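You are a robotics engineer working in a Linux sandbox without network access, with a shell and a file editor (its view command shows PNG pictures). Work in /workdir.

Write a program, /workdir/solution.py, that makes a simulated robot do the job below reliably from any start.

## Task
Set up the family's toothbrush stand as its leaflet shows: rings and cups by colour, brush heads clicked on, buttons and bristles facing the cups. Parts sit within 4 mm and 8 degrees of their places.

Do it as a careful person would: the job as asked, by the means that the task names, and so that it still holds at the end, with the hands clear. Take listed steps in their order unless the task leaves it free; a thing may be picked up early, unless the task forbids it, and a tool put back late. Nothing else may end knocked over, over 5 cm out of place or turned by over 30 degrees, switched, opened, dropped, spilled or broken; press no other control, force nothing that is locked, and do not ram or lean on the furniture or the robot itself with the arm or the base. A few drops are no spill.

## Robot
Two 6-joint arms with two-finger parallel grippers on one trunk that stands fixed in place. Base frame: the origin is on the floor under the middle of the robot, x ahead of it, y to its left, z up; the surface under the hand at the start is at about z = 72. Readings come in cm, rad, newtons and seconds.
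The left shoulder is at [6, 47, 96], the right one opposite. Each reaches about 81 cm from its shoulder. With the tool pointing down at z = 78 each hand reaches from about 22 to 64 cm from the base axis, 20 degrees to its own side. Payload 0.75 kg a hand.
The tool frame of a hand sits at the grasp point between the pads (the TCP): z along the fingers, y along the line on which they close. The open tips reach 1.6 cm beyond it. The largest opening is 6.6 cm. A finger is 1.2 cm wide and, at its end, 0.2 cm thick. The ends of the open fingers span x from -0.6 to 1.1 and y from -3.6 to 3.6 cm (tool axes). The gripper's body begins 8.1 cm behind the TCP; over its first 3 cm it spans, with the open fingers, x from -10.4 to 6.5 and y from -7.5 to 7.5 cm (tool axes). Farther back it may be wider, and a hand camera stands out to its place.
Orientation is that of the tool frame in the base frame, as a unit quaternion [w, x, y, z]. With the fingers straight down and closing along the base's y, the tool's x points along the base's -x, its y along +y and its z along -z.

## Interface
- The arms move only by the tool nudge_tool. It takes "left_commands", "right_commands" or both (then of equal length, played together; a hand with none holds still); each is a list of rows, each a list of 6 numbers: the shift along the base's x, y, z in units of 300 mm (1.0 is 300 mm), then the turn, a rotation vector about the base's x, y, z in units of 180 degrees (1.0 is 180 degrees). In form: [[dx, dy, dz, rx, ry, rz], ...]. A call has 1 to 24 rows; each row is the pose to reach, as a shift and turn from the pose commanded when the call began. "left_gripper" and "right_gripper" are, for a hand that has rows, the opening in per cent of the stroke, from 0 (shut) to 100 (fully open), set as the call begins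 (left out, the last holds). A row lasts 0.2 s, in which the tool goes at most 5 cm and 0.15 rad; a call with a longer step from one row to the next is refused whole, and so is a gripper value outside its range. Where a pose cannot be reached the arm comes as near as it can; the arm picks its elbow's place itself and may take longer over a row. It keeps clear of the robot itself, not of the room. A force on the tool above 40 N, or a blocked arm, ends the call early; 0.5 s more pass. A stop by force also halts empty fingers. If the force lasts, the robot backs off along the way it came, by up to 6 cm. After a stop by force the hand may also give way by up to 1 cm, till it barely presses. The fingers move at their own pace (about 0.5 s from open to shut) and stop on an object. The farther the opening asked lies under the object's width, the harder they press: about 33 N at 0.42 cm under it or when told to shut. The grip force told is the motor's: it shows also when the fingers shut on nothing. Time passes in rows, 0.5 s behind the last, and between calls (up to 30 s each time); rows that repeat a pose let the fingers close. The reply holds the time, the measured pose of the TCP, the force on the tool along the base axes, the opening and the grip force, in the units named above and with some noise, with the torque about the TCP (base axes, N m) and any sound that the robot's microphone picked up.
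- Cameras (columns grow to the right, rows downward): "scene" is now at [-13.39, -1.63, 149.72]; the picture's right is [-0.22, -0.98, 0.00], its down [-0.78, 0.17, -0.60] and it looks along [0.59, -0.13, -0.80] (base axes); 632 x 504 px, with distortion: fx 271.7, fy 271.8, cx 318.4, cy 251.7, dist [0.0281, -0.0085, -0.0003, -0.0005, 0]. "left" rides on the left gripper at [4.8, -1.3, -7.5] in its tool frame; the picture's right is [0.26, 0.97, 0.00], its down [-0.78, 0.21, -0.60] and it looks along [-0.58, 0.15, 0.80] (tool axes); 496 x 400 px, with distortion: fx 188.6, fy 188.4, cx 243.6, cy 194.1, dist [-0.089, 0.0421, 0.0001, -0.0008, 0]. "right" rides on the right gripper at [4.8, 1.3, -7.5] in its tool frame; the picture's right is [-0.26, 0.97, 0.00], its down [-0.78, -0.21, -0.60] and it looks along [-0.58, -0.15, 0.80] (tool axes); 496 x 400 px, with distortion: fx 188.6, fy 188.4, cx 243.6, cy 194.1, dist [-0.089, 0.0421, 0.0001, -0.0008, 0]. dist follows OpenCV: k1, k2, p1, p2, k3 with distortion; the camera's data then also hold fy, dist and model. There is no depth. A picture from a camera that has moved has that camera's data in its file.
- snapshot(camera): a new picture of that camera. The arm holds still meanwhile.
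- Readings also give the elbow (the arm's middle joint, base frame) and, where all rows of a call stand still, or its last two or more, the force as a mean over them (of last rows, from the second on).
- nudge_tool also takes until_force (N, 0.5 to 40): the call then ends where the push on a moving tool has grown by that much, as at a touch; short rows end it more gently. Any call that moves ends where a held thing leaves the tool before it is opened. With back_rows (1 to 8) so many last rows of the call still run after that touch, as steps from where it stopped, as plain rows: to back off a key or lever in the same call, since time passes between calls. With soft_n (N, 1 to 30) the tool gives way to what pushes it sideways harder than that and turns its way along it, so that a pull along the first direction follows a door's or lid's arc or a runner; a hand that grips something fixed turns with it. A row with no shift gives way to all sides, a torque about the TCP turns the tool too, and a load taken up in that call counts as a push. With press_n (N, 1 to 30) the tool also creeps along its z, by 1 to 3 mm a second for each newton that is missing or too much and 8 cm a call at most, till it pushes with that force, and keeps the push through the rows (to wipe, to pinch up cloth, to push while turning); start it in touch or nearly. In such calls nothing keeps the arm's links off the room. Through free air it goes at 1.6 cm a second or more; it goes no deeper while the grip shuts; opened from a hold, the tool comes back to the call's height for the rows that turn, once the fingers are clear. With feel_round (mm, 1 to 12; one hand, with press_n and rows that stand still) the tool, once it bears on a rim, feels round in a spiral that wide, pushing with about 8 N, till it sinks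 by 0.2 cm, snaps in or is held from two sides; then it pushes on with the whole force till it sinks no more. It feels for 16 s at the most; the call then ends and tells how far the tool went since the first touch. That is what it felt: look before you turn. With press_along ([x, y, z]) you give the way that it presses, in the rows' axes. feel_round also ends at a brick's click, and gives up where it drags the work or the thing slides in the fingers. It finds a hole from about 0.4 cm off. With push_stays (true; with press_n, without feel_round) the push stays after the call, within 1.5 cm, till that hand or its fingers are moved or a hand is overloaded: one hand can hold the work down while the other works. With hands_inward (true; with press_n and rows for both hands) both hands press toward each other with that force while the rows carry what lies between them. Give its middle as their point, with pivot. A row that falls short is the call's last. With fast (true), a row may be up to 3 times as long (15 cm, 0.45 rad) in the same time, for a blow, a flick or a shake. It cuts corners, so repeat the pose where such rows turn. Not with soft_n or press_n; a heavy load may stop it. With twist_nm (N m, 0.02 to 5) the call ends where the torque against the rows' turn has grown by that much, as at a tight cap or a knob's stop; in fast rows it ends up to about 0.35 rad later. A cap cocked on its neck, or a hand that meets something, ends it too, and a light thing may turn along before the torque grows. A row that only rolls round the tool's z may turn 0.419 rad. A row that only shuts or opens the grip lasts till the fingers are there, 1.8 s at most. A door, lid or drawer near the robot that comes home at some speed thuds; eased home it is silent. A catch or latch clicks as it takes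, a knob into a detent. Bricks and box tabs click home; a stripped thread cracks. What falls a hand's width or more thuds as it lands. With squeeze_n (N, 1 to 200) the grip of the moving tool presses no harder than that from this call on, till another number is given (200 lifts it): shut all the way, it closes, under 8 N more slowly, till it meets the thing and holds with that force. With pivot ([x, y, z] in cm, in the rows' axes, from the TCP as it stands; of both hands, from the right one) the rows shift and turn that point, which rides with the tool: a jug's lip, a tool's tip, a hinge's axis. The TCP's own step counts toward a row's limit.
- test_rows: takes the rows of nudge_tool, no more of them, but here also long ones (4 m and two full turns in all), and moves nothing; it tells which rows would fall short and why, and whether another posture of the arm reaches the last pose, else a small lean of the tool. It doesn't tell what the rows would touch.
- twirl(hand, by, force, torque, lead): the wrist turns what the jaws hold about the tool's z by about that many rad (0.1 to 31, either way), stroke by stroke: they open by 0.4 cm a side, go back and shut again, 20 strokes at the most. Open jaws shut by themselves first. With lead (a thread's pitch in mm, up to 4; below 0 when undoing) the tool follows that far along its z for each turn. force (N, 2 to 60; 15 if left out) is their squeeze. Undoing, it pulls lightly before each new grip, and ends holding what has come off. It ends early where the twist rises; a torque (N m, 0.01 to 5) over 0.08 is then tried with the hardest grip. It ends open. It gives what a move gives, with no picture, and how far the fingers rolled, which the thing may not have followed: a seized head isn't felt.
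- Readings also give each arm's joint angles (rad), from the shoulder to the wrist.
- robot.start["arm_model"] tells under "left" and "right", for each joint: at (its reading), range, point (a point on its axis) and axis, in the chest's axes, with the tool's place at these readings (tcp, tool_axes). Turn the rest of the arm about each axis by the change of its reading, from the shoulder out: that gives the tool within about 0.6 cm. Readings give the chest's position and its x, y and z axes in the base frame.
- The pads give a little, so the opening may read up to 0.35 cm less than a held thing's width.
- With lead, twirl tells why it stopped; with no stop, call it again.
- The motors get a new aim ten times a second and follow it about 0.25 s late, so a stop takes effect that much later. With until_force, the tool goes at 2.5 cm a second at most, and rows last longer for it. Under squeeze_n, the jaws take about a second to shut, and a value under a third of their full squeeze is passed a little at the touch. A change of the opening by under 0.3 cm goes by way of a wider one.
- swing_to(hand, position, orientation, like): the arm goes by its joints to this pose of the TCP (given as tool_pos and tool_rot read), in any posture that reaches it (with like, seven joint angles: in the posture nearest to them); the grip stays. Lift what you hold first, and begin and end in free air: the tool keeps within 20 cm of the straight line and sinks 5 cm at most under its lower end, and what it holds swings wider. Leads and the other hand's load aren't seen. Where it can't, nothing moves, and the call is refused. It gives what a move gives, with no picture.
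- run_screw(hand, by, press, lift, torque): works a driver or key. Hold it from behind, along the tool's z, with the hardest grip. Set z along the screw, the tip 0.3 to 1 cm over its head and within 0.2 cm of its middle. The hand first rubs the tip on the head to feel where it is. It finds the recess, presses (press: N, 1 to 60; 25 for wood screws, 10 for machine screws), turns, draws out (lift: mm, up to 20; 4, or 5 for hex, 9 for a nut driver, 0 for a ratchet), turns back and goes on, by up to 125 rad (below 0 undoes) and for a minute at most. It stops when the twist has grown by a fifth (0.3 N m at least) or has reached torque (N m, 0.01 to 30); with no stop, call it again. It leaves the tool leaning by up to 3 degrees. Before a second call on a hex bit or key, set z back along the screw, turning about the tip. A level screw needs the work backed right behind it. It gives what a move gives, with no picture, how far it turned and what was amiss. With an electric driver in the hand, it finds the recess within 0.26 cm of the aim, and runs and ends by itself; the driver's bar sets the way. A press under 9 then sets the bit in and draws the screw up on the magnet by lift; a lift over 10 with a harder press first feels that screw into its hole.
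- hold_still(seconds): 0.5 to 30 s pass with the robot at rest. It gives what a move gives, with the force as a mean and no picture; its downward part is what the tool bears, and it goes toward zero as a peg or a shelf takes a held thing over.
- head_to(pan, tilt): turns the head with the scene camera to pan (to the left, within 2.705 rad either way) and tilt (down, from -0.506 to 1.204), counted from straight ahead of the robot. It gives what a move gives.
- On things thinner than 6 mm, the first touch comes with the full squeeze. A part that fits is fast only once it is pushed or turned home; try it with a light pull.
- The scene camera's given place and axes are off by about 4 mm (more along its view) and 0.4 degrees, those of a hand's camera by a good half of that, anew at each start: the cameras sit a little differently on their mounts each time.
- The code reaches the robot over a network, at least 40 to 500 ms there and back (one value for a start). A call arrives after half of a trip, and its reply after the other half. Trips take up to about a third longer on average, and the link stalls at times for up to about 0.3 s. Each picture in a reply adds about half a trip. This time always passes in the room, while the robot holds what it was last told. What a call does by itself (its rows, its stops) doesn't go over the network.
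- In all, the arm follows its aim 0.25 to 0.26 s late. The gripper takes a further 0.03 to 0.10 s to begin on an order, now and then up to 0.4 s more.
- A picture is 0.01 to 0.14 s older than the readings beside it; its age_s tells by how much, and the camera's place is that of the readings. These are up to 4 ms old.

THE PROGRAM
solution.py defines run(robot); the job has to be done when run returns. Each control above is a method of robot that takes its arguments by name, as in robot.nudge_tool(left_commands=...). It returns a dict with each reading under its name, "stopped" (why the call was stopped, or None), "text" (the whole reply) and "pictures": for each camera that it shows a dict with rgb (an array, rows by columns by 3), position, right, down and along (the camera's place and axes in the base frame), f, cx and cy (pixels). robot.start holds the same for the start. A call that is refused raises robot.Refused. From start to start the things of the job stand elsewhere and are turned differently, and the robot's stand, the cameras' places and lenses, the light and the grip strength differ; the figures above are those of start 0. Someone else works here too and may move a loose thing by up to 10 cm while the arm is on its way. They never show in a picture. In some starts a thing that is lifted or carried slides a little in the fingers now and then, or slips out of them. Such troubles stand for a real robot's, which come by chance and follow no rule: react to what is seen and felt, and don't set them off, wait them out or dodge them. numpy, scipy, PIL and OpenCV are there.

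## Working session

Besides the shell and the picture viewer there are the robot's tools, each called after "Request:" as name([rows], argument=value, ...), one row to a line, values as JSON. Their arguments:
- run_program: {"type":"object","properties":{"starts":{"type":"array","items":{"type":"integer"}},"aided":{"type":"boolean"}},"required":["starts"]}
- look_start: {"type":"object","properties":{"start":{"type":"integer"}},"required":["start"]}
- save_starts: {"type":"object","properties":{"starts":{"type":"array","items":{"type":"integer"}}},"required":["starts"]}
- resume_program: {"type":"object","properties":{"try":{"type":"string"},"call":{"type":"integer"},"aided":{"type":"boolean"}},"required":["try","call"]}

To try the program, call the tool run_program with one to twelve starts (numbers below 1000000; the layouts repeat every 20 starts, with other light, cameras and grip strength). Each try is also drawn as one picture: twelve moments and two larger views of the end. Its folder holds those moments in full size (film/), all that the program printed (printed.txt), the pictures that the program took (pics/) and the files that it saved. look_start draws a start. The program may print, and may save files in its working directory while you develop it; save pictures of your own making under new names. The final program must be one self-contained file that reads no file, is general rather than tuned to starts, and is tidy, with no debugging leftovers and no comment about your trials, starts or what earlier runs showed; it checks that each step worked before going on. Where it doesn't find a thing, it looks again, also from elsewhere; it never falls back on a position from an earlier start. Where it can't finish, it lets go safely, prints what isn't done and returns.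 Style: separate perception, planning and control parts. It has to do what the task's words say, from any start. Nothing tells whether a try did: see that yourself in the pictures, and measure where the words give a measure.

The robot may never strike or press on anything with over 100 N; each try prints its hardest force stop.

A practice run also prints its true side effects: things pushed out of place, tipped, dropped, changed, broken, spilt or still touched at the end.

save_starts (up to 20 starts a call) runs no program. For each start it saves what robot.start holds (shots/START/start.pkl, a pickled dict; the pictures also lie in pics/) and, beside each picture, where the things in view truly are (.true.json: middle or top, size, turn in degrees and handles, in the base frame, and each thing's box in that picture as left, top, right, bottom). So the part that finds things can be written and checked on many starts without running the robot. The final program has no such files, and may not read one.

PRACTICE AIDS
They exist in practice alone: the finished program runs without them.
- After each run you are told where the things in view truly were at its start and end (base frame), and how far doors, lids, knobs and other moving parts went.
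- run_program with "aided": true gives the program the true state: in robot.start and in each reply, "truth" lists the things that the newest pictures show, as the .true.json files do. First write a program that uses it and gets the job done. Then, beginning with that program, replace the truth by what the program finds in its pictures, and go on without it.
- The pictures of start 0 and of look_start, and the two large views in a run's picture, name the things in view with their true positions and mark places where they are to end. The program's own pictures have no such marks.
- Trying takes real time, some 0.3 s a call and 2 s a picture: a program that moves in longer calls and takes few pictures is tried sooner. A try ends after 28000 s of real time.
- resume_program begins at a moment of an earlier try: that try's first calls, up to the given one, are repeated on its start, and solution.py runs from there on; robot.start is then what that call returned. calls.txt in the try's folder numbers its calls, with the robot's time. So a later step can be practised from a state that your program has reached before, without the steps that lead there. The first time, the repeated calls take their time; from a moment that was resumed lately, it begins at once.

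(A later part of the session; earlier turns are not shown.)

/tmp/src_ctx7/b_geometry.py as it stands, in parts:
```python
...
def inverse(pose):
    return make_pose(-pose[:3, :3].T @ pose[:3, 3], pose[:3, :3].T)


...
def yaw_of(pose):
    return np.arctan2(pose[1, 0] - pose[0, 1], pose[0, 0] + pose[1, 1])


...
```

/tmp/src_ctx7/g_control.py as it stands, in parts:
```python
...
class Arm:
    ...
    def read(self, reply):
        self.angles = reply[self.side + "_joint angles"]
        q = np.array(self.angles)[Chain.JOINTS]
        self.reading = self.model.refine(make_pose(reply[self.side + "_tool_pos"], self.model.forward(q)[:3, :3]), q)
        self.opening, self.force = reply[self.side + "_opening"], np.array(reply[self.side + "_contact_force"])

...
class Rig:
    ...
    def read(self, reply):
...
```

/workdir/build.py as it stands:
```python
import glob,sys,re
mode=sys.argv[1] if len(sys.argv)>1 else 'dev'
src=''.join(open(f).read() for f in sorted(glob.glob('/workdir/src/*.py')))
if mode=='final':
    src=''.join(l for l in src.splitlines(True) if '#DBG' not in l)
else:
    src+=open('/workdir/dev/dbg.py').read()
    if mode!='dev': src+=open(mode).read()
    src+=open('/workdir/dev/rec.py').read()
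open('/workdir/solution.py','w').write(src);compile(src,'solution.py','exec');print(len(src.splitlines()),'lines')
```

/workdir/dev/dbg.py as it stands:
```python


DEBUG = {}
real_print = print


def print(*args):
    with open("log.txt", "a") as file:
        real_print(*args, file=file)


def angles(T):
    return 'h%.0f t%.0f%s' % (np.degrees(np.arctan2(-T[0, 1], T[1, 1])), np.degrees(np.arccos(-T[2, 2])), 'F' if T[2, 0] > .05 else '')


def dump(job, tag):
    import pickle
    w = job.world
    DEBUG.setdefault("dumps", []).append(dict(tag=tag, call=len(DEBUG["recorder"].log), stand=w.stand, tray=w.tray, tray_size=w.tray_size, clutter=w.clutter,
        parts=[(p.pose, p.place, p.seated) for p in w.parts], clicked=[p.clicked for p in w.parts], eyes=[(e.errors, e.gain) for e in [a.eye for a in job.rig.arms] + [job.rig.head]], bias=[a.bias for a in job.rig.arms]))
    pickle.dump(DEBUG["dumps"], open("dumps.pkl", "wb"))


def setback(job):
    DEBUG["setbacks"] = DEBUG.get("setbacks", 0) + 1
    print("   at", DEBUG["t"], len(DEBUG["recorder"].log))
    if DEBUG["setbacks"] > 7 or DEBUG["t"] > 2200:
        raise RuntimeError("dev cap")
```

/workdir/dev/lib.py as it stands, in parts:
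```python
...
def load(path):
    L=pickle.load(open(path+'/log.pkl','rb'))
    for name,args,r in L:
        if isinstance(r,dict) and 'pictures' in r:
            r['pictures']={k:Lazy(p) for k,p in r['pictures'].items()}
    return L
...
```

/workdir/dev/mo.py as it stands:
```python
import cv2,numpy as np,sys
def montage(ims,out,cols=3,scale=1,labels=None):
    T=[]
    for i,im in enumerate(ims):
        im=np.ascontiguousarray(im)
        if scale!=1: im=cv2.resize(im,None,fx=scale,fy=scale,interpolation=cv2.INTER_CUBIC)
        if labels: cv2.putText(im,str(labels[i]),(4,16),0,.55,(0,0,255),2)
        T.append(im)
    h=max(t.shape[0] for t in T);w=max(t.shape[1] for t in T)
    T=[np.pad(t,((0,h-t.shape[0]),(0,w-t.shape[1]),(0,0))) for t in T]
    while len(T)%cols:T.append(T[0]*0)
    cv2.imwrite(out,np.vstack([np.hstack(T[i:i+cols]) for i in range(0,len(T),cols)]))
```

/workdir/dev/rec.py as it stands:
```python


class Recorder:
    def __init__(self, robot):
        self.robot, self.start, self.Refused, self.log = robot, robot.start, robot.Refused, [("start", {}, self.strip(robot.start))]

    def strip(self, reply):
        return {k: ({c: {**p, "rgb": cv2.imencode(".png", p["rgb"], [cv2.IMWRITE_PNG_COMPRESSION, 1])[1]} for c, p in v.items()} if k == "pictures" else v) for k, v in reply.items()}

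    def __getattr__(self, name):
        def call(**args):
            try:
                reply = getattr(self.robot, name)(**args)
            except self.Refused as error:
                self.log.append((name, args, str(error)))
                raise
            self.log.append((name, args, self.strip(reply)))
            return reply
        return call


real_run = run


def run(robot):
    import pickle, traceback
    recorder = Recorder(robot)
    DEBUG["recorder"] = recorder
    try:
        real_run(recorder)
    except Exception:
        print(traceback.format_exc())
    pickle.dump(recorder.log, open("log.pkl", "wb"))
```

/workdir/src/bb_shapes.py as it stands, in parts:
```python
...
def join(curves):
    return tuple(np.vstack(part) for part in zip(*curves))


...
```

```bash
cd /workdir && sed -i 's/DEBUG\["setbacks"\] > 7 or DEBUG\["t"\] > 2200/DEBUG["setbacks"] > 8 or DEBUG["t"] > 2600/' dev/dbg.py && python3 build.py dev
```

```text
2372 lines
```

Request:
run_program(starts=[0,2,4,5,8,11,14,19], aided=true)

```text
start 0: the program ran to its end; ended at 2368 s after 1157 calls; force stops 0; side effects: none; picture: runs/019_start0/film.png
truly, at the start (base frame, cm): toothbrush handle middle [57.5, 22.0, 80.1], turned -65.0 degrees; blue name ring middle [27.2, -0.8, 73.0], turned -31.0 degrees; blue rinsing cup middle [42.8, -25.4, 76.8], turned -102.0 degrees; toothbrush handle middle [57.5, -20.5, 80.1], turned -130.0 degrees; pink name ring middle [25.7, 8.6, 72.4], turned 111.0 degrees; pink rinsing cup middle [29.2, 19.7, 76.8], turned -80.0 degrees; toothbrush handle middle [52.0, 27.2, 80.1], turned -105.0 degrees; green name ring middle [26.7, -6.8, 72.4], turned 157.0 degrees; green rinsing cup middle [38.7, 24.5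, 76.8], turned 154.0 degrees; toothbrush handle middle [52.0, -25.2, 80.1], turned -35.0 degrees; yellow name ring middle [33.9, 3.0, 73.3], turned 28.0 degrees; yellow rinsing cup middle [32.3, -13.6, 76.8], turned 99.0 degrees; orange toothpaste tube middle [39.5, -17.1, 79.2], turned -4.0 degrees; brush head middle [38.3, 11.6, 76.7], turned -120.0 degrees; brush head middle [38.3, 4.4, 76.7], turned -70.0 degrees; brush head middle [38.4, -2.7, 76.7], turned -40.0 degrees
truly, at the end (base frame, cm): toothbrush handle middle [57.1, 6.1, 80.7], turned -88.0 degrees; blue name ring middle [57.2, 13.3, 85.7], turned 155.0 degrees; blue rinsing cup middle [51.1, 13.3, 77.4], turned 69.0 degrees; toothbrush handle middle [57.2, -4.2, 80.7], turned -91.0 degrees; pink name ring middle [57.1, 6.1, 85.7], turned -73.0 degrees; pink rinsing cup middle [50.9, 6.2, 77.4], turned 50.0 degrees; toothbrush handle middle [57.1, 13.3, 80.7], turned -88.0 degrees; green name ring middle [57.2, -4.1, 85.7], turned -170.0 degrees; green rinsing cup middle [51.0, -4.2, 77.4], turned -106.0 degrees; toothbrush handle middle [57.1, -11.3, 80.7], turned -88.0 degrees; yellow name ring middle [57.1, -11.2, 85.7], turned 25.0 degrees; yellow rinsing cup middle [50.8, -11.2, 77.4], turned -141.0 degrees; orange toothpaste tube middle [57.2, 1.0, 79.8], turned -88.0 degrees; brush head middle [57.0, -4.2, 90.0], turned -93.0 degrees; brush head middle [56.9, 6.2, 90.0], turned -92.0 degrees; brush head middle [56.9, 13.3, 90.0], turned -89.0 degrees

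start 2: the program ran to its end; ended at 1914 s after 991 calls; force stops 0; side effects: none; picture: runs/019_start2/film.png
truly, at the start (base frame, cm): toothbrush handle middle [57.5, 22.0, 80.1], turned -65.0 degrees; blue name ring middle [30.5, -2.2, 73.3], turned -15.0 degrees; blue rinsing cup middle [40.8, -26.4, 76.8], turned 163.0 degrees; toothbrush handle middle [57.5, -20.5, 80.1], turned -130.0 degrees; pink name ring middle [31.5, 10.0, 73.3], turned -90.0 degrees; pink rinsing cup middle [31.9, 16.9, 76.8], turned 151.0 degrees; toothbrush handle middle [52.0, 27.2, 80.1], turned -105.0 degrees; green name ring middle [29.8, -7.9, 73.3], turned -168.0 degrees; green rinsing cup middle [40.8, 26.9, 76.8], turned 76.0 degrees; toothbrush handle middle [52.0, -25.2, 80.1], turned -35.0 degrees; yellow name ring middle [34.2, 4.3, 73.3], turned -62.0 degrees; yellow rinsing cup middle [31.3, -14.9, 76.8], turned -95.0 degrees; orange toothpaste tube middle [39.4, -41.3, 78.3], turned -81.0 degrees; brush head middle [38.3, 11.6, 76.7], turned -120.0 degrees; brush head middle [38.3, 4.4, 76.7], turned -70.0 degrees; brush head middle [38.4, -2.7, 76.7], turned -40.0 degrees
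truly, at the end (base frame, cm): toothbrush handle middle [56.9, 6.1, 80.7], turned -87.0 degrees; blue name ring middle [56.9, 13.3, 85.7], turned 53.0 degrees; blue rinsing cup middle [50.8, 13.2, 77.4], turned -26.0 degrees; toothbrush handle middle [57.0, -4.1, 80.7], turned -90.0 degrees; pink name ring middle [56.9, 6.1, 85.7], turned -170.0 degrees; pink rinsing cup middle [50.7, 6.2, 77.4], turned 69.0 degrees; toothbrush handle middle [56.9, 13.2, 80.7], turned -88.0 degrees; green name ring middle [57.0, -4.1, 85.7], turned -24.0 degrees; green rinsing cup middle [50.7, -4.2, 77.4], turned 168.0 degrees; toothbrush handle middle [56.9, -11.3, 80.7], turned -90.0 degrees; yellow name ring middle [56.9, -11.3, 85.7], turned -72.0 degrees; yellow rinsing cup middle [50.7, -11.2, 77.4], turned 34.0 degrees; orange toothpaste tube middle [56.9, 1.0, 79.8], turned 90.0 degrees; brush head middle [56.7, -4.2, 90.0], turned -87.0 degrees; brush head middle [56.7, 6.1, 90.0], turned -88.0 degrees; brush head middle [56.7, 13.3, 90.0], turned -92.0 degrees

start 4: the program ran to its end; ended at 2963 s after 1554 calls; force stops 0; side effects: none; picture: runs/019_start4/film.png
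truly, at the start (base frame, cm): toothbrush handle middle [57.5, 22.0, 80.1], turned -65.0 degrees; blue name ring middle [28.9, -3.1, 73.3], turned -145.0 degrees; blue rinsing cup middle [41.5, -27.4, 76.8], turned 15.0 degrees; toothbrush handle middle [57.5, -20.5, 80.1], turned -130.0 degrees; pink name ring middle [27.0, 14.8, 72.9], turned 61.0 degrees; pink rinsing cup middle [31.3, 26.1, 76.8], turned -42.0 degrees; toothbrush handle middle [52.0, 27.2, 80.1], turned -105.0 degrees; green name ring middle [27.5, -10.6, 73.1], turned 26.0 degrees; green rinsing cup middle [42.8, 29.3, 76.8], turned 13.0 degrees; toothbrush handle middle [52.0, -25.2, 80.1], turned -35.0 degrees; yellow name ring middle [28.6, 5.8, 73.3], turned -89.0 degrees; yellow rinsing cup middle [33.0, -16.5, 76.8], turned -90.0 degrees; orange toothpaste tube middle [40.6, -17.4, 79.2], turned -149.0 degrees; brush head middle [38.3, 11.6, 76.7], turned -120.0 degrees; brush head middle [38.3, 4.4, 76.7], turned -70.0 degrees; brush head middle [38.4, -2.7, 76.7], turned -40.0 degrees
truly, at the end (base frame, cm): toothbrush handle middle [57.0, 6.1, 80.7], turned -89.0 degrees; blue name ring middle [57.1, 13.3, 85.7], turned -47.0 degrees; blue rinsing cup middle [50.8, 13.3, 77.4], turned 14.0 degrees; toothbrush handle middle [57.1, -4.3, 80.7], turned -86.0 degrees; pink name ring middle [57.0, 6.1, 85.7], turned -152.0 degrees; pink rinsing cup middle [50.8, 6.0, 77.4], turned -120.0 degrees; toothbrush handle middle [57.1, 13.3, 80.7], turned -91.0 degrees; green name ring middle [57.1, -4.2, 85.7], turned -172.0 degrees; green rinsing cup middle [50.8, -4.4, 77.4], turned 104.0 degrees; toothbrush handle middle [57.1, -11.3, 80.7], turned -91.0 degrees; yellow name ring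 middle [57.1, -11.3, 85.7], turned -129.0 degrees; yellow rinsing cup middle [50.9, -11.4, 77.4], turned 40.0 degrees; orange toothpaste tube middle [57.1, 0.9, 79.8], turned 91.0 degrees; brush head middle [56.8, -4.2, 90.0], turned -92.0 degrees; brush head middle [56.8, 6.1, 90.0], turned -96.0 degrees; brush head middle [56.8, -11.3, 90.0], turned -86.0 degrees

start 5: the program ran to its end; ended at 2520 s after 1361 calls; force stops 0; side effects: none; picture: runs/019_start5/film.png
truly, at the start (base frame, cm): toothbrush handle middle [62.5, 12.0, 80.1], turned -65.0 degrees; blue name ring middle [31.6, -12.7, 72.4], turned 71.0 degrees; blue rinsing cup middle [54.0, -46.9, 75.9], turned -64.0 degrees; toothbrush handle middle [62.5, -30.5, 80.1], turned -130.0 degrees; pink name ring middle [33.6, 2.9, 73.3], turned -159.0 degrees; pink rinsing cup middle [35.3, 13.4, 76.8], turned 124.0 degrees; toothbrush handle middle [57.0, 17.2, 80.1], turned -105.0 degrees; green name ring middle [39.0, -16.1, 73.3], turned -104.0 degrees; green rinsing cup middle [46.5, 15.5, 76.8], turned -90.0 degrees; toothbrush handle middle [57.0, -35.2, 80.1], turned -35.0 degrees; yellow name ring middle [30.9, -3.5, 72.4], turned -123.0 degrees; yellow rinsing cup middle [34.7, -24.1, 76.8], turned -10.0 degrees; orange toothpaste tube middle [48.9, -30.8, 79.2], turned 107.0 degrees; brush head middle [43.3, 1.6, 76.7], turned -120.0 degrees; brush head middle [43.3, -5.6, 76.7], turned -70.0 degrees; brush head middle [43.4, -12.7, 76.7], turned -40.0 degrees
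truly, at the end (base frame, cm): toothbrush handle middle [62.1, -21.2, 80.7], turned -86.0 degrees; blue name ring middle [62.0, 3.3, 85.7], turned -104.0 degrees; blue rinsing cup middle [55.9, 3.2, 77.4], turned -53.0 degrees; toothbrush handle middle [62.0, -3.8, 80.7], turned -90.0 degrees; pink name ring middle [62.0, -3.9, 85.7], turned -137.0 degrees; pink rinsing cup middle [55.7, -3.8, 77.4], turned 84.0 degrees; toothbrush handle middle [62.0, 3.3, 80.7], turned -90.0 degrees; green name ring middle [62.0, -14.1, 85.7], turned 97.0 degrees; green rinsing cup middle [55.9, -14.2, 77.4], turned 100.0 degrees; toothbrush handle middle [62.1, -14.1, 80.7], turned -93.0 degrees; yellow name ring middle [62.1, -21.3, 85.7], turned 166.0 degrees; yellow rinsing cup middle [56.0, -21.3, 77.4], turned -90.0 degrees; orange toothpaste tube middle [62.1, -9.0, 79.8], turned -83.0 degrees; brush head middle [61.8, -3.9, 90.0], turned -89.0 degrees; brush head middle [61.8, -14.2, 90.0], turned -86.0 degrees; brush head middle [61.8, 3.3, 90.0], turned -91.0 degrees

start 8: the program ran to its end; ended at 2292 s after 1086 calls; force stops 0; side effects: none; picture: runs/019_start8/film.png
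truly, at the start (base frame, cm): toothbrush handle middle [62.5, 27.0, 80.1], turned -65.0 degrees; blue name ring middle [32.3, -0.9, 73.0], turned 22.0 degrees; blue rinsing cup middle [52.8, -30.8, 75.9], turned 5.0 degrees; toothbrush handle middle [62.5, -15.5, 80.1], turned -130.0 degrees; pink name ring middle [32.1, 13.7, 72.9], turned -98.0 degrees; pink rinsing cup middle [34.6, 22.4, 76.8], turned -7.0 degrees; toothbrush handle middle [57.0, 32.2, 80.1], turned -105.0 degrees; green name ring middle [36.5, -3.0, 73.3], turned -90.0 degrees; green rinsing cup middle [43.7, 26.8, 76.8], turned -42.0 degrees; toothbrush handle middle [57.0, -20.2, 80.1], turned -35.0 degrees; yellow name ring middle [39.4, 7.7, 73.3], turned -110.0 degrees; yellow rinsing cup middle [38.0, -11.5, 76.8], turned -90.0 degrees; orange toothpaste tube middle [45.2, -9.7, 79.2], turned -61.0 degrees; brush head middle [43.3, 16.6, 76.7], turned -120.0 degrees; brush head middle [43.3, 9.4, 76.7], turned -70.0 degrees; brush head middle [43.4, 2.3, 76.7], turned -40.0 degrees
truly, at the end (base frame, cm): toothbrush handle middle [62.1, 11.2, 80.7], turned -88.0 degrees; blue name ring middle [62.1, 18.3, 85.7], turned 180.0 degrees; blue rinsing cup middle [52.8, -30.8, 75.9], turned 5.0 degrees; toothbrush handle middle [62.1, 18.3, 80.7], turned -85.0 degrees; pink name ring middle [62.1, 11.1, 85.7], turned 63.0 degrees; pink rinsing cup middle [34.6, 22.5, 76.8], turned -7.0 degrees; toothbrush handle middle [62.1, 0.8, 80.7], turned -86.0 degrees; green name ring middle [62.1, 0.8, 85.7], turned -113.0 degrees; green rinsing cup middle [43.7, 26.9, 76.8], turned -42.0 degrees; toothbrush handle middle [62.0, -6.3, 80.7], turned -91.0 degrees; yellow name ring middle [62.0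, -6.3, 85.7], turned -92.0 degrees; yellow rinsing cup middle [37.9, -11.4, 76.8], turned -90.0 degrees; orange toothpaste tube middle [45.1, -9.6, 79.2], turned -61.0 degrees; brush head middle [55.2, 18.1, 76.2], turned -63.0 degrees; brush head middle [61.9, 11.2, 90.0], turned -87.0 degrees; brush head middle [61.9, 0.8, 90.0], turned -89.0 degrees

start 11: the program ran to its end; ended at 3130 s after 1570 calls; force stops 0; side effects: none; picture: runs/019_start11/film.png
truly, at the start (base frame, cm): toothbrush handle middle [57.5, 32.0, 80.1], turned -65.0 degrees; blue name ring middle [34.1, 6.7, 73.3], turned -26.0 degrees; blue rinsing cup middle [45.3, -24.9, 74.6], turned 158.0 degrees; toothbrush handle middle [57.5, -10.5, 80.1], turned -130.0 degrees; pink name ring middle [28.1, 20.7, 73.3], turned 52.0 degrees; pink rinsing cup middle [28.7, 28.9, 76.8], turned 143.0 degrees; toothbrush handle middle [52.0, 37.2, 80.1], turned -105.0 degrees; green name ring middle [34.0, 1.3, 73.3], turned 163.0 degrees; green rinsing cup middle [39.9, 34.1, 76.8], turned 5.0 degrees; toothbrush handle middle [52.0, -15.2, 80.1], turned -35.0 degrees; yellow name ring middle [26.8, 9.0, 72.4], turned 128.0 degrees; yellow rinsing cup middle [31.7, -9.3, 76.8], turned 1.0 degrees; orange toothpaste tube middle [37.5, -28.8, 78.3], turned 159.0 degrees; brush head middle [38.3, 21.6, 76.7], turned -120.0 degrees; brush head middle [38.3, 14.4, 76.7], turned -70.0 degrees; brush head middle [38.4, 7.3, 76.7], turned -40.0 degrees
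truly, at the end (base frame, cm): toothbrush handle middle [57.1, 16.1, 80.7], turned -90.0 degrees; blue name ring middle [57.1, 23.4, 85.7], turned -53.0 degrees; blue rinsing cup middle [51.0, 23.2, 77.4], turned -60.0 degrees; toothbrush handle middle [57.1, 23.3, 80.7], turned -92.0 degrees; pink name ring middle [57.0, 16.1, 85.7], turned 16.0 degrees; pink rinsing cup middle [50.9, 16.1, 77.4], turned -96.0 degrees; toothbrush handle middle [57.1, 5.8, 80.7], turned -81.0 degrees; green name ring middle [57.1, 5.8, 85.7], turned 141.0 degrees; green rinsing cup middle [51.0, 5.8, 77.4], turned 125.0 degrees; toothbrush handle middle [57.0, -1.2, 80.7], turned -92.0 degrees; yellow name ring middle [57.0, -1.2, 85.7], turned -117.0 degrees; yellow rinsing cup middle [50.8, -1.2, 77.4], turned 102.0 degrees; orange toothpaste tube middle [57.0, 11.0, 79.8], turned -90.0 degrees; brush head middle [56.9, 23.3, 90.0], turned -87.0 degrees; brush head middle [56.8, 16.1, 90.0], turned -90.0 degrees; brush head middle [56.9, 5.8, 90.0], turned -90.0 degrees

start 14: the program ran to its end; ended at 1917 s after 985 calls; force stops 0; side effects: none; picture: runs/019_start14/film.png
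truly, at the start (base frame, cm): toothbrush handle middle [57.5, 27.0, 80.1], turned -65.0 degrees; blue name ring middle [25.8, 5.9, 72.4], turned 81.0 degrees; blue rinsing cup middle [41.5, -15.5, 76.8], turned 125.0 degrees; toothbrush handle middle [57.5, -15.5, 80.1], turned -130.0 degrees; pink name ring middle [26.4, 17.3, 72.4], turned -145.0 degrees; pink rinsing cup middle [32.5, 23.5, 76.8], turned -90.0 degrees; toothbrush handle middle [52.0, 32.2, 80.1], turned -105.0 degrees; green name ring middle [34.7, -2.2, 73.3], turned 175.0 degrees; green rinsing cup middle [42.0, 27.9, 76.8], turned -33.0 degrees; toothbrush handle middle [52.0, -20.2, 80.1], turned -35.0 degrees; yellow name ring middle [33.2, 10.8, 73.3], turned -177.0 degrees; yellow rinsing cup middle [32.7, -9.4, 76.8], turned 176.0 degrees; orange toothpaste tube middle [71.5, -19.8, 73.0], turned 89.0 degrees; brush head middle [38.3, 16.6, 76.7], turned -120.0 degrees; brush head middle [38.3, 9.4, 76.7], turned -70.0 degrees; brush head middle [38.4, 2.3, 76.7], turned -40.0 degrees
truly, at the end (base frame, cm): toothbrush handle middle [57.1, 11.2, 80.7], turned -89.0 degrees; blue name ring middle [57.1, 18.4, 85.7], turned -142.0 degrees; blue rinsing cup middle [41.5, -15.5, 76.8], turned 125.0 degrees; toothbrush handle middle [57.1, 0.9, 80.7], turned -91.0 degrees; pink name ring middle [57.1, 11.3, 85.7], turned 26.0 degrees; pink rinsing cup middle [32.5, 23.5, 76.8], turned -90.0 degrees; toothbrush handle middle [57.0, 18.4, 80.7], turned -87.0 degrees; green name ring middle [57.1, 0.9, 85.7], turned 155.0 degrees; green rinsing cup middle [42.0, 27.9, 76.8], turned -33.0 degrees; toothbrush handle middle [57.1, -6.3, 80.7], turned -85.0 degrees; yellow name ring middle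 [57.1, -6.3, 85.7], turned 179.0 degrees; yellow rinsing cup middle [32.7, -9.4, 76.8], turned 176.0 degrees; orange toothpaste tube middle [71.5, -19.8, 73.0], turned 89.0 degrees; brush head middle [56.8, 18.3, 90.0], turned -91.0 degrees; brush head middle [56.9, 11.2, 90.0], turned -86.0 degrees; brush head middle [56.9, 0.8, 90.0], turned -86.0 degrees

start 19: the program ran to its end; ended at 2511 s after 1081 calls; force stops 0; side effects: none; picture: runs/019_start19/film.png
truly, at the start (base frame, cm): toothbrush handle middle [57.5, 27.0, 80.1], turned -65.0 degrees; blue name ring middle [31.5, 3.0, 73.3], turned -90.0 degrees; blue rinsing cup middle [49.2, -27.9, 75.9], turned 178.0 degrees; toothbrush handle middle [57.5, -15.5, 80.1], turned -130.0 degrees; pink name ring middle [31.7, 12.7, 73.3], turned 9.0 degrees; pink rinsing cup middle [33.3, 28.2, 76.8], turned 119.0 degrees; toothbrush handle middle [52.0, 32.2, 80.1], turned -105.0 degrees; green name ring middle [33.6, -3.9, 73.3], turned 59.0 degrees; green rinsing cup middle [41.5, 30.5, 76.8], turned -90.0 degrees; toothbrush handle middle [52.0, -20.2, 80.1], turned -35.0 degrees; yellow name ring middle [27.6, 7.2, 73.1], turned 111.0 degrees; yellow rinsing cup middle [33.0, -11.5, 76.8], turned -90.0 degrees; orange toothpaste tube middle [33.7, -28.6, 78.3], turned -33.0 degrees; brush head middle [38.3, 16.6, 76.7], turned -120.0 degrees; brush head middle [38.3, 9.4, 76.7], turned -70.0 degrees; brush head middle [38.4, 2.3, 76.7], turned -40.0 degrees
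truly, at the end (base frame, cm): toothbrush handle middle [57.1, 11.3, 80.7], turned -88.0 degrees; blue name ring middle [57.0, 18.4, 85.7], turned -126.0 degrees; blue rinsing cup middle [49.2, -27.9, 75.9], turned 178.0 degrees; toothbrush handle middle [57.0, 18.4, 80.7], turned -88.0 degrees; pink name ring middle [57.1, 11.3, 85.7], turned -72.0 degrees; pink rinsing cup middle [33.3, 28.3, 76.8], turned 119.0 degrees; toothbrush handle middle [57.0, 0.8, 80.7], turned -87.0 degrees; green name ring middle [57.0, 0.9, 85.7], turned 46.0 degrees; green rinsing cup middle [41.5, 30.6, 76.8], turned -90.0 degrees; toothbrush handle middle [57.0, -6.3, 80.7], turned -91.0 degrees; yellow name ring middle [57.0, -6.3, 85.7], turned -98.0 degrees; yellow rinsing cup middle [32.9, -11.4, 76.8], turned -90.0 degrees; orange toothpaste tube middle [33.7, -28.6, 78.3], turned -33.0 degrees; brush head middle [54.6, 27.3, 73.7], turned -175.0 degrees; brush head middle [56.9, 11.2, 90.0], turned -87.0 degrees; brush head middle [56.8, 0.8, 90.0], turned -87.0 degrees
```

```bash
cd /workdir; cp -r src /tmp/src_019; for s in 0 2 4 5 8 11 14 19; do echo "=== $s"; grep  "^Setback\|^STOP\|^adjust\|^Not done\|^The stand\|Error\|SOUND\|staged " runs/019_start$s/log.txt | grep -v "SOUND snap" | cut -c1-130; done
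```

```text
=== 0
green ring 2 right staged 7.5 h-160 t15 h-30 t15 648.7 351
Setback: the green ring wasn't gripped.
green ring 2 right staged 8.1 h-0 t0 h130 t0 778.0 411
   staged 0.79 [-0.07  0.19  0.03] 859.8 435
orange tube 0 right staged 10.1 h104 t26 h0 t25 1585.7 787
   staged 0.70 [ 0.21  0.13 -0.02] 1667.2 812
adjust head 2 right 1.1 by 7.9 h12 t42 1899.0 934
adjust head 2 right 1.2 by -5.7 h26 t42 1948.9 959
blue cup 0 right staged 1.1 h130 t35 h30 t35 2151.7 1060
   staged 0.63 [ 0.13  0.26 -0.01] 2206.1 1085
The stand is set up.
=== 2
orange tube 0 right staged 8.7 h-61 t35 h90 t35 1282.2 700
   staged 0.61 [ 0.16  0.32 -0.11] 1362.5 725
blue cup 0 right staged 0.7 h150 t35 h20 t35 1668.4 879
   staged 0.57 [-0.08  0.05 -0.12] 1722.2 904
The stand is set up.
=== 4
Setback: the handle doesn't go into its place.
adjust head 1 left 0.4 by 9.5 h-39 t35 1084.0 641
adjust handle 1 left 8.3 by -6.6 h-3 t58 1127.0 662
adjust head 1 left 0.4 by 7.9 h-37 t35 1170.3 684
adjust handle 1 left 8.3 by -5.2 h-4 t58 1211.4 706
adjust head 1 left 0.4 by 6.4 h-46 t35 1254.5 728
head 3 right staged 2.0 h10 t25 h170 t25 1502.2 864
   staged 0.57 [ 0.01 -0.35 -0.04] 1569.8 891
Setback: the head isn't where it was.
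STOP None ['right hand out of reach, approached as far as the arm can: row 4 (row 4: joint 2 at its end (1 is at the shoulder); sh
Setback: the arm was stopped: out of reach.
STOP None ['right hand out of reach, approached as far as the arm can: row 7 (row 7: joint 2 at its end (1 is at the shoulder); sh
Setback: the arm was stopped: out of reach.
STOP None ['right hand out of reach, approached as far as the arm can: row 3 (row 3: joint 2 at its end (1 is at the shoulder); sh
Setback: the arm was stopped: out of reach.
STOP None ['right hand out of reach, approached as far as the arm can: row 6 (row 6: joint 2 at its end (1 is at the shoulder); sh
Setback: the arm was stopped: out of reach.
orange tube 0 right staged 9.5 h161 t25 h20 t25 2215.7 1198
   staged 0.32 [-0.03  0.45  0.05] 2298.2 1223
Setback: the orange tube isn't seen where it was put.
orange tube 0 right staged 9.7 h-15 t25 h20 t25 2363.6 1265
   staged 0.54 [0.1  0.06 0.03] 2430.9 1287
blue cup 0 right staged 0.8 h140 t33 h100 t35 2741.7 1442
   staged 0.43 [-0.11 -0.3  -0.08] 2788.7 1465
adjust head 2 right 1.0 by 6.8 h14 t42 2942.6 1544
Setback: the head has moved.
    raise RuntimeError("dev cap")
RuntimeError: dev cap
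=== 5
handle 3 left staged 4.8 h-47 t36 h-90 t35 421.8 254
   staged 0.56 [0.28 0.1  0.07] 464.1 278
pink ring 1 left staged 3.2 h-10 t24 h-10 t25 604.6 370
   staged 0.72 [ 0.26 -0.3   0.04] 659.9 391
Setback: the pink ring wasn't gripped.
green ring 2 right staged 4.2 h-0 t1 h-170 t0 863.8 501
   staged 0.71 [ 0.04  0.38 -0.01] 931.8 525
blue ring 0 right staged 8.3 h-10 t0 h-170 t0 1003.8 567
   staged 0.64 [-0.04  0.15 -0.03] 1052.2 588
Setback: the head isn't where it was.
head 0 right staged 6.0 h30 t15 h-30 t15 1529.2 853
   staged 0.77 [-0.02  0.1  -0.04] 1577.3 874
orange tube 0 right staged 4.9 h-54 t36 h90 t35 1768.7 984
   staged 0.66 [ 0.2   0.31 -0.07] 1831.2 1007
adjust head 2 right 0.4 by -6.8 h17 t35 1977.4 1080
adjust handle 2 right 8.8 by 7.8 h-8 t58 2027.0 1105
adjust head 2 right 0.4 by -7.1 h17 t35 2075.0 1128
adjust head 0 left 2.8 by -5.3 h-55 t50 2116.8 1152
green cup 2 left staged 1.9 h20 t33 h-100 t35 2219.8 1207
   staged 0.63 [-0.14 -0.09 -0.1 ] 2275.5 1235
blue cup 0 right staged 3.3 h80 t35 h60 t35 2333.3 1268
   staged 0.59 [-0.2   0.02 -0.28] 2395.0 1294
The stand is set up.
=== 8
handle 0 right staged 8.4 h20 t35 h40 t35 269.4 127
   staged 0.67 [0.17 0.18 0.11] 327.9 151
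Setback: the handle doesn't go into its place.
Setback: the head isn't seen in its place.
head 0 left staged 3.4 h11 t14 h30 t15 1514.7 754
   staged 0.80 [ 0.18 -0.34 -0.01] 1583.4 774
Setback: the head isn't seen where it was.
Setback: a head isn't found.
Setback: a head isn't found.
Setback: a head isn't found.
Setback: a head isn't found.
Setback: no grasp is found for the head.
Setback: a head isn't found.
    raise RuntimeError("dev cap")
RuntimeError: dev cap
=== 11
handle 0 right staged 4.3 h10 t25 h31 t25 252.0 141
   staged 0.70 [0.04 0.16 0.12] 300.2 166
yellow ring 3 left staged 4.5 h-160 t15 h21 t15 704.6 383
Setback: the yellow ring wasn't gripped.
Setback: the yellow ring wasn't gripped.
Setback: the yellow ring wasn't gripped.
Setback: the yellow ring wasn't gripped.
adjust head 0 left 0.1 by -8.8 h19 t35 1565.7 841
adjust handle 0 left 5.1 by 11.6 h-81 t58 1611.0 864
adjust head 0 left 0.1 by -12.8 h-57 t35 1671.8 888
adjust handle 0 left 5.1 by 11.9 h-81 t58 1722.8 914
adjust head 0 left 0.1 by -15.0 h-54 t35 1787.8 940
adjust handle 0 left 5.0 by 10.6 h-80 t58 1834.0 963
adjust head 0 left 0.1 by -10.2 h-59 t35 1899.6 988
adjust handle 0 left 5.1 by 10.8 h-80 t58 1946.6 1011
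adjust head 0 left 0.1 by -10.9 h-59 t35 2011.5 1036
adjust handle 0 left 5.0 by 8.3 h-78 t58 2056.4 1059
adjust head 0 left 0.2 by -10.0 h21 t35 2118.0 1084
adjust handle 0 left 5.0 by 8.6 h-78 t58 2163.8 1110
adjust head 0 left 0.1 by -8.0 h-51 t35 2225.1 1134
adjust head 3 right 1.2 by -6.2 h47 t42 2349.7 1204
adjust handle 3 right 9.3 by 6.7 h64 t58 2404.0 1229
adjust head 3 right 1.2 by -9.5 h50 t42 2455.0 1251
orange tube 0 right staged 5.6 h-71 t35 h21 t35 2499.8 1274
   staged 0.71 [ 0.13  0.07 -0.04] 2576.6 1300
blue cup 0 right staged 1.9 h-82 t36F h101 t50 2866.4 1440
   staged 0.73 [-0.    0.28 -0.09] 2924.8 1466
adjust head 2 left 0.7 by 7.8 h-17 t42 3090.1 1549
Setback: the handle can't be gripped in its place.
    raise RuntimeError("dev cap")
RuntimeError: dev cap
=== 14
Setback: the blue ring wasn't gripped.
Setback: the blue ring wasn't gripped.
Setback: no grasp is found for the orange tube.
Setback: no grasp is found for the orange tube.
Setback: no grasp is found for the orange tube.
Setback: no grasp is found for the orange tube.
Setback: no grasp is found for the orange tube.
Setback: no grasp is found for the orange tube.
Setback: no grasp is found for the orange tube.
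    raise RuntimeError("dev cap")
RuntimeError: dev cap
=== 19
handle 0 right staged 5.3 h-20 t34 h0 t35 315.4 137
   staged 0.67 [0.05 0.08 0.11] 375.1 162
adjust handle 3 right 2.5 by -5.9 h56 t35 595.7 261
Setback: the yellow ring doesn't go into its place.
   SOUND thud
Setback: the head isn't seen in its place.
adjust handle 0 left 5.5 by 7.1 h-77 t58 1847.0 805
adjust head 0 left 0.1 by -6.3 h7 t35 1917.2 829
Setback: no grasp is found for the head.
Setback: no grasp is found for the head.
Setback: no grasp is found for the head.
Setback: no grasp is found for the head.
Setback: no grasp is found for the head.
Setback: no grasp is found for the head.
Setback: no grasp is found for the head.
    raise RuntimeError("dev cap")
RuntimeError: dev cap
```

View /workdir/runs/019_start2/film.png

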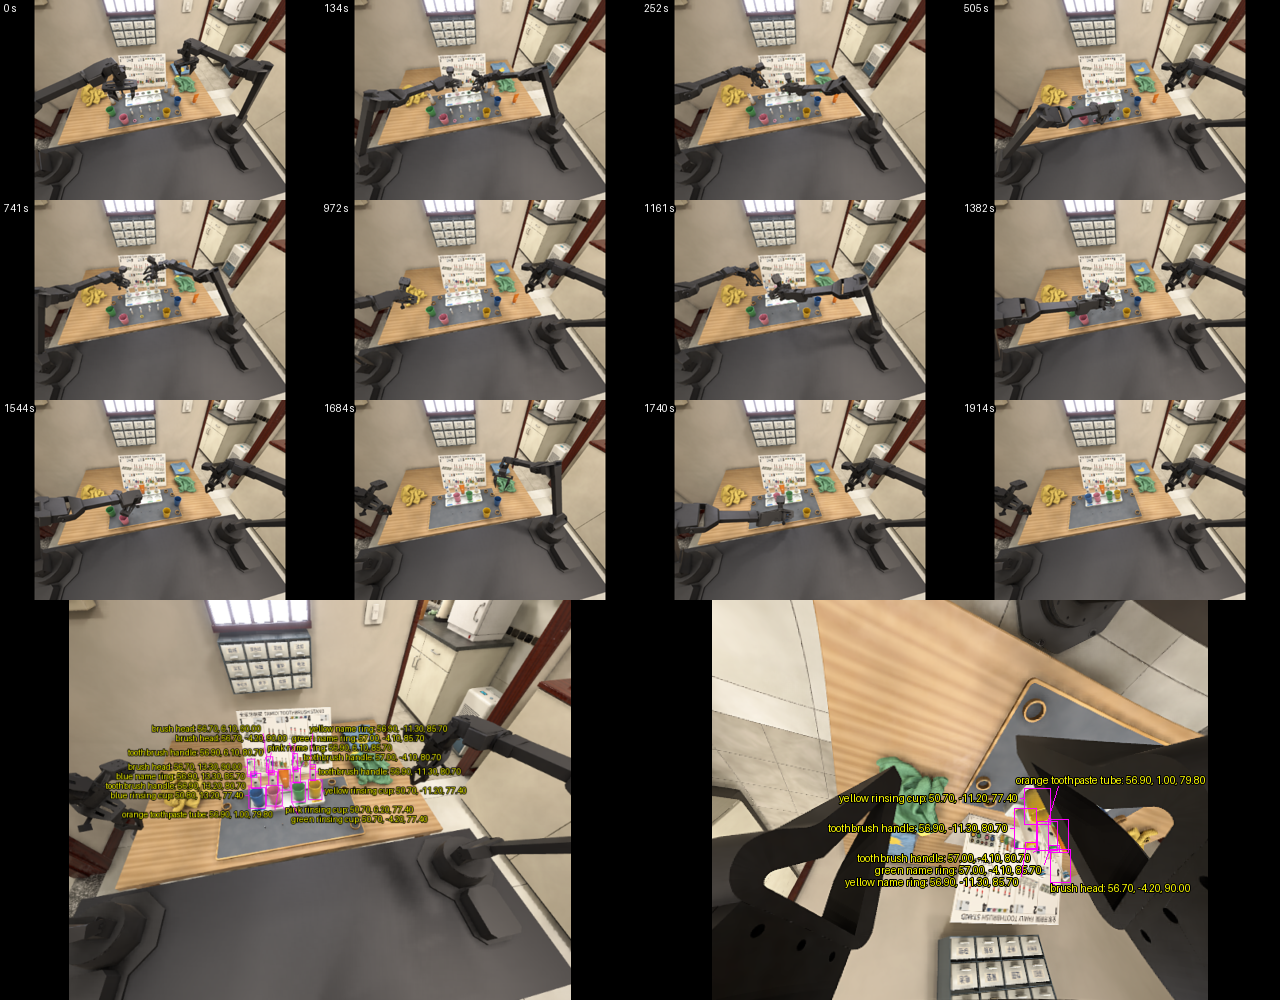

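```bash
cd /workdir && for s in 0 2 4 5 8 11 14 19; do echo $s $(stat -c %y runs/019_start$s/log.pkl | cut -c12-19) $(stat -c %y runs/019_start$s/dumps.pkl | cut -c12-19) $(stat -c %y runs/019_start$s/film.png | cut -c12-19) snaps $(grep -c snapshot runs/019_start$s/calls.txt) $(du -sh runs/019_start$s | cut -f1); done; df -h /workdir | tail -1; ls runs/019_start0; head -5 runs/019_start0/calls.txt; for s in 0 5 11 14; do echo == $s; grep -B5 "wasn't gripped" runs/019_start$s/log.txt | grep -v presence | cut -c1-140; done
```

```text
0 07:19:49 07:19:49 00:00:00 snaps 348 213M
2 07:01:51 07:01:50 00:00:00 snaps 302 181M
4 07:33:31 07:32:17 00:00:00 snaps 525 302M
5 07:21:02 07:21:01 00:00:00 snaps 436 258M
8 07:19:33 07:19:33 00:00:00 snaps 416 238M
11 07:44:48 07:44:34 00:00:00 snaps 501 310M
14 06:59:22 06:59:20 00:00:00 snaps 405 239M
19 07:19:55 07:19:47 00:00:00 snaps 403 235M
/dev/vda        252G  6.8G   75G   9% /
calls.txt
dumps.pkl
film
film.png
log.pkl
log.txt
pics
printed.txt
solution.py
1 1.0 s swing_to
2 1.9 s swing_to
3 2.1 s snapshot
4 2.5 s snapshot
5 5.3 s nudge_tool
== 0
green ring 2 right staged 7.5 h-160 t15 h-30 t15 648.7 351
   seen 0.64 n 83 [-0.04 -0.12  0.03] lean 0.1 690.7 362
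   at grasp [-2.1 -0.3 -8.5]
   gripped 0.01 2.32 [-5.5 -0.4 -8.6] 366
Setback: the green ring wasn't gripped.
== 5
pink ring 1 right final 1.9 h20 t42 h40 t42 659.9 391
   seen 0.79 n 83 [-0.3  -0.   -0.09] lean 0.4 679.1 402
   at grasp [-1.3 -0.1 -1.2]
   gripped 0.02 2.32 [-1.1 -0.3 -1.2] 405
Setback: the pink ring wasn't gripped.
== 11
   seat blue ring 0.67 mark 0.00 n 295 fronts 2 aside 0.06 above -0.03 lean 0.8 turn 0.0 704.6 383
yellow ring 3 left staged 4.5 h-160 t15 h21 t15 704.6 383
   seen 0.70 n 83 [ 0.05 -0.05  0.01] lean 0.1 737.3 392
   at grasp [-2.1  0.3 -6.9]
   gripped 0.03 2.32 [-2.8  2.5 -6.6] 396
Setback: the yellow ring wasn't gripped.
   at 750.1 398
yellow ring 3 left final 8.6 h150 t35 h-39 t35 811.8 439
   seen 0.70 n 83 [-0.03 -0.11  0.01] lean 0.2 850.0 449
   at grasp [-1.6  1.  -7.9]
   gripped 0.0 2.32 [-3.1  2.7 -6.1] 453
Setback: the yellow ring wasn't gripped.
   at 862.8 455
yellow ring 3 left final 5.8 h-150 t35 h-39 t35 927.5 497
   seen 0.69 n 83 [ 0.09 -0.06  0.02] lean 0.1 957.5 505
   at grasp [-1.3  1.1 -7.9]
   gripped 0.0 2.32 [-3.5  2.6 -8. ] 509
Setback: the yellow ring wasn't gripped.
   at 970.5 511
yellow ring 3 left final 6.2 h-152 t38 h-39 t35 1032.1 552
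   seen 0.71 n 84 [ 0.18 -0.32 -0.17] lean 8.6 1061.8 560
   at grasp [-0.5  1.4 -4.7]
   gripped 0.01 2.32 [-2.7  1.9 -3.7] 564
Setback: the yellow ring wasn't gripped.
== 14
   seat green ring 0.61 mark 0.00 n 284 fronts 2 aside 0.04 above -0.07 lean 0.6 turn 0.0 667.1 341
blue ring 0 left final 0.7 h-140 t25 h-30 t25 667.1 341
   seen 0.72 n 83 [0.16 0.03 0.01] lean 0.2 684.7 349
   at grasp [-4.2 -0.4 -7.2]
   gripped 0.03 2.32 [-4.   1.2 -7.4] 353
Setback: the blue ring wasn't gripped.
--
blue ring 0 left final 0.7 h-150 t25 h-30 t25 765.2 396
   seen 0.74 n 83 [ 0.15 -0.    0.  ] lean 0.0 793.1 404
   at grasp [-4.  -0.2 -7.5]
   gripped 0.0 2.32 [-3.   1.4 -6.3] 408
Setback: the blue ring wasn't gripped.
```

```bash
cd /workdir && export OMP_NUM_THREADS=1 OPENBLAS_NUM_THREADS=1; cat > dev/tr.py <<'EOF'
# tr.py RUN name i0 i1 : truth of things whose name contains `name`, printed when it changes
import pickle,sys,numpy as np
L=pickle.load(open(sys.argv[1]+'/log.pkl','rb'));name=sys.argv[2];last={}
near=[float(x) for x in sys.argv[5].split(',')] if len(sys.argv)>5 else None
for i in range(int(sys.argv[3]),min(int(sys.argv[4]),len(L))):
    r=L[i][2]
    if not isinstance(r,dict) or not r.get('truth'):continue
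    T=r['truth'];T=T['things'] if isinstance(T,dict) and 'things' in T else T
    s=[(t['name'][-6:],t['centre'],t['yaw'],t['tilt']) for t in T if any(n in t['name'] for n in name.split(',')) and (not near or np.hypot(t['centre'][0]-near[0],t['centre'][1]-near[1])<near[2])]
    if s and s!=last:
        print(i,L[i][0][:5],'t%.0f'%r.get('t',0),' '.join('%s %s y%.0f t%.0f'%x for x in s),*(['L%.2f R%.2f'%(r['left_opening'],r['right_opening'])] if 'left_opening' in r else []),r.get('heard') or '');last=s
EOF
python3 dev/tr.py runs/019_start5 "pink name" 370 410; python3 - <<'EOF'
exec(open('/workdir/dev/lib.py').read())
for s in (0,2,4,5,8,11,14,19):
    d=pickle.load(open(f'runs/019_start{s}/dumps.pkl','rb'))[0]
    c=(inverse(d['stand'])@d['tray'])[:3,3];print(s,(c[:2]-d['tray_size']).round(2),(c[:2]+d['tray_size']).round(2),d['stand'][:3,3].round(2),np.degrees(yaw_of(d['stand'])).round(2))
EOF
grep -A12 "^pink ring 1 right final" runs/019_start5/log.txt | head -8 | cut -c1-150
```

```text
370 nudge t629 e ring [33.6, 2.9, 73.3] y-159 t0 L6.58 R6.56 
381 nudge t647 e ring [33.6, 2.9, 73.5] y-158 t1 L2.20 R6.56 
382 nudge t649 e ring [33.5, 2.9, 76.6] y-158 t1 L2.20 R6.56 
384 nudge t651 e ring [36.6, 1.2, 75.8] y-158 t0 L2.20 R6.56 
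386 nudge t654 e ring [36.8, 1.2, 74.0] y-157 t0 L2.20 R6.56 
387 nudge t656 e ring [36.8, 0.9, 73.4] y-158 t0 L2.20 R6.56 
388 nudge t658 e ring [36.8, 0.9, 73.3] y-158 t0 L4.11 R6.56 
402 nudge t682 e ring [39.4, -8.6, 73.3] y-173 t0 L4.11 R4.18 
0 [-28.92 -28.45] [ 3.83 28.55] [57.27  1.26 75.09] 0.25
2 [-28.83 -28.62] [ 3.69 28.49] [57.14  0.76 75.61] -0.35
4 [-28.8  -28.28] [ 3.81 28.23] [57.62  1.06 75.32] 0.49
5 [-28.84 -28.7 ] [ 3.59 28.42] [62.13 -9.07 75.51] -0.11
8 [-28.89 -28.36] [ 3.6  28.45] [62.74  5.34 75.19] -0.45
11 [-28.92 -28.54] [ 3.7  28.45] [56.96 11.66 75.39] 0.61
14 [-28.88 -28.68] [ 3.9  28.47] [57.67  6.31 75.17] 0.24
19 [-28.99 -28.63] [ 3.66 28.02] [57.01  6.32 74.88] 0.4
pink ring 1 right final 1.9 h20 t42 h40 t42 659.9 391
   presence riB:5
   seen 0.79 n 83 [-0.3  -0.   -0.09] lean 0.4 679.1 402
   at grasp [-1.3 -0.1 -1.2]
   gripped 0.02 2.32 [-1.1 -0.3 -1.2] 405
Setback: the pink ring wasn't gripped.
   at 689.7 407
  cand pink ring 0.61 sup 0.70 mark 0.00 n 586 lean 1 [39.3 -8.7 73.1]
```

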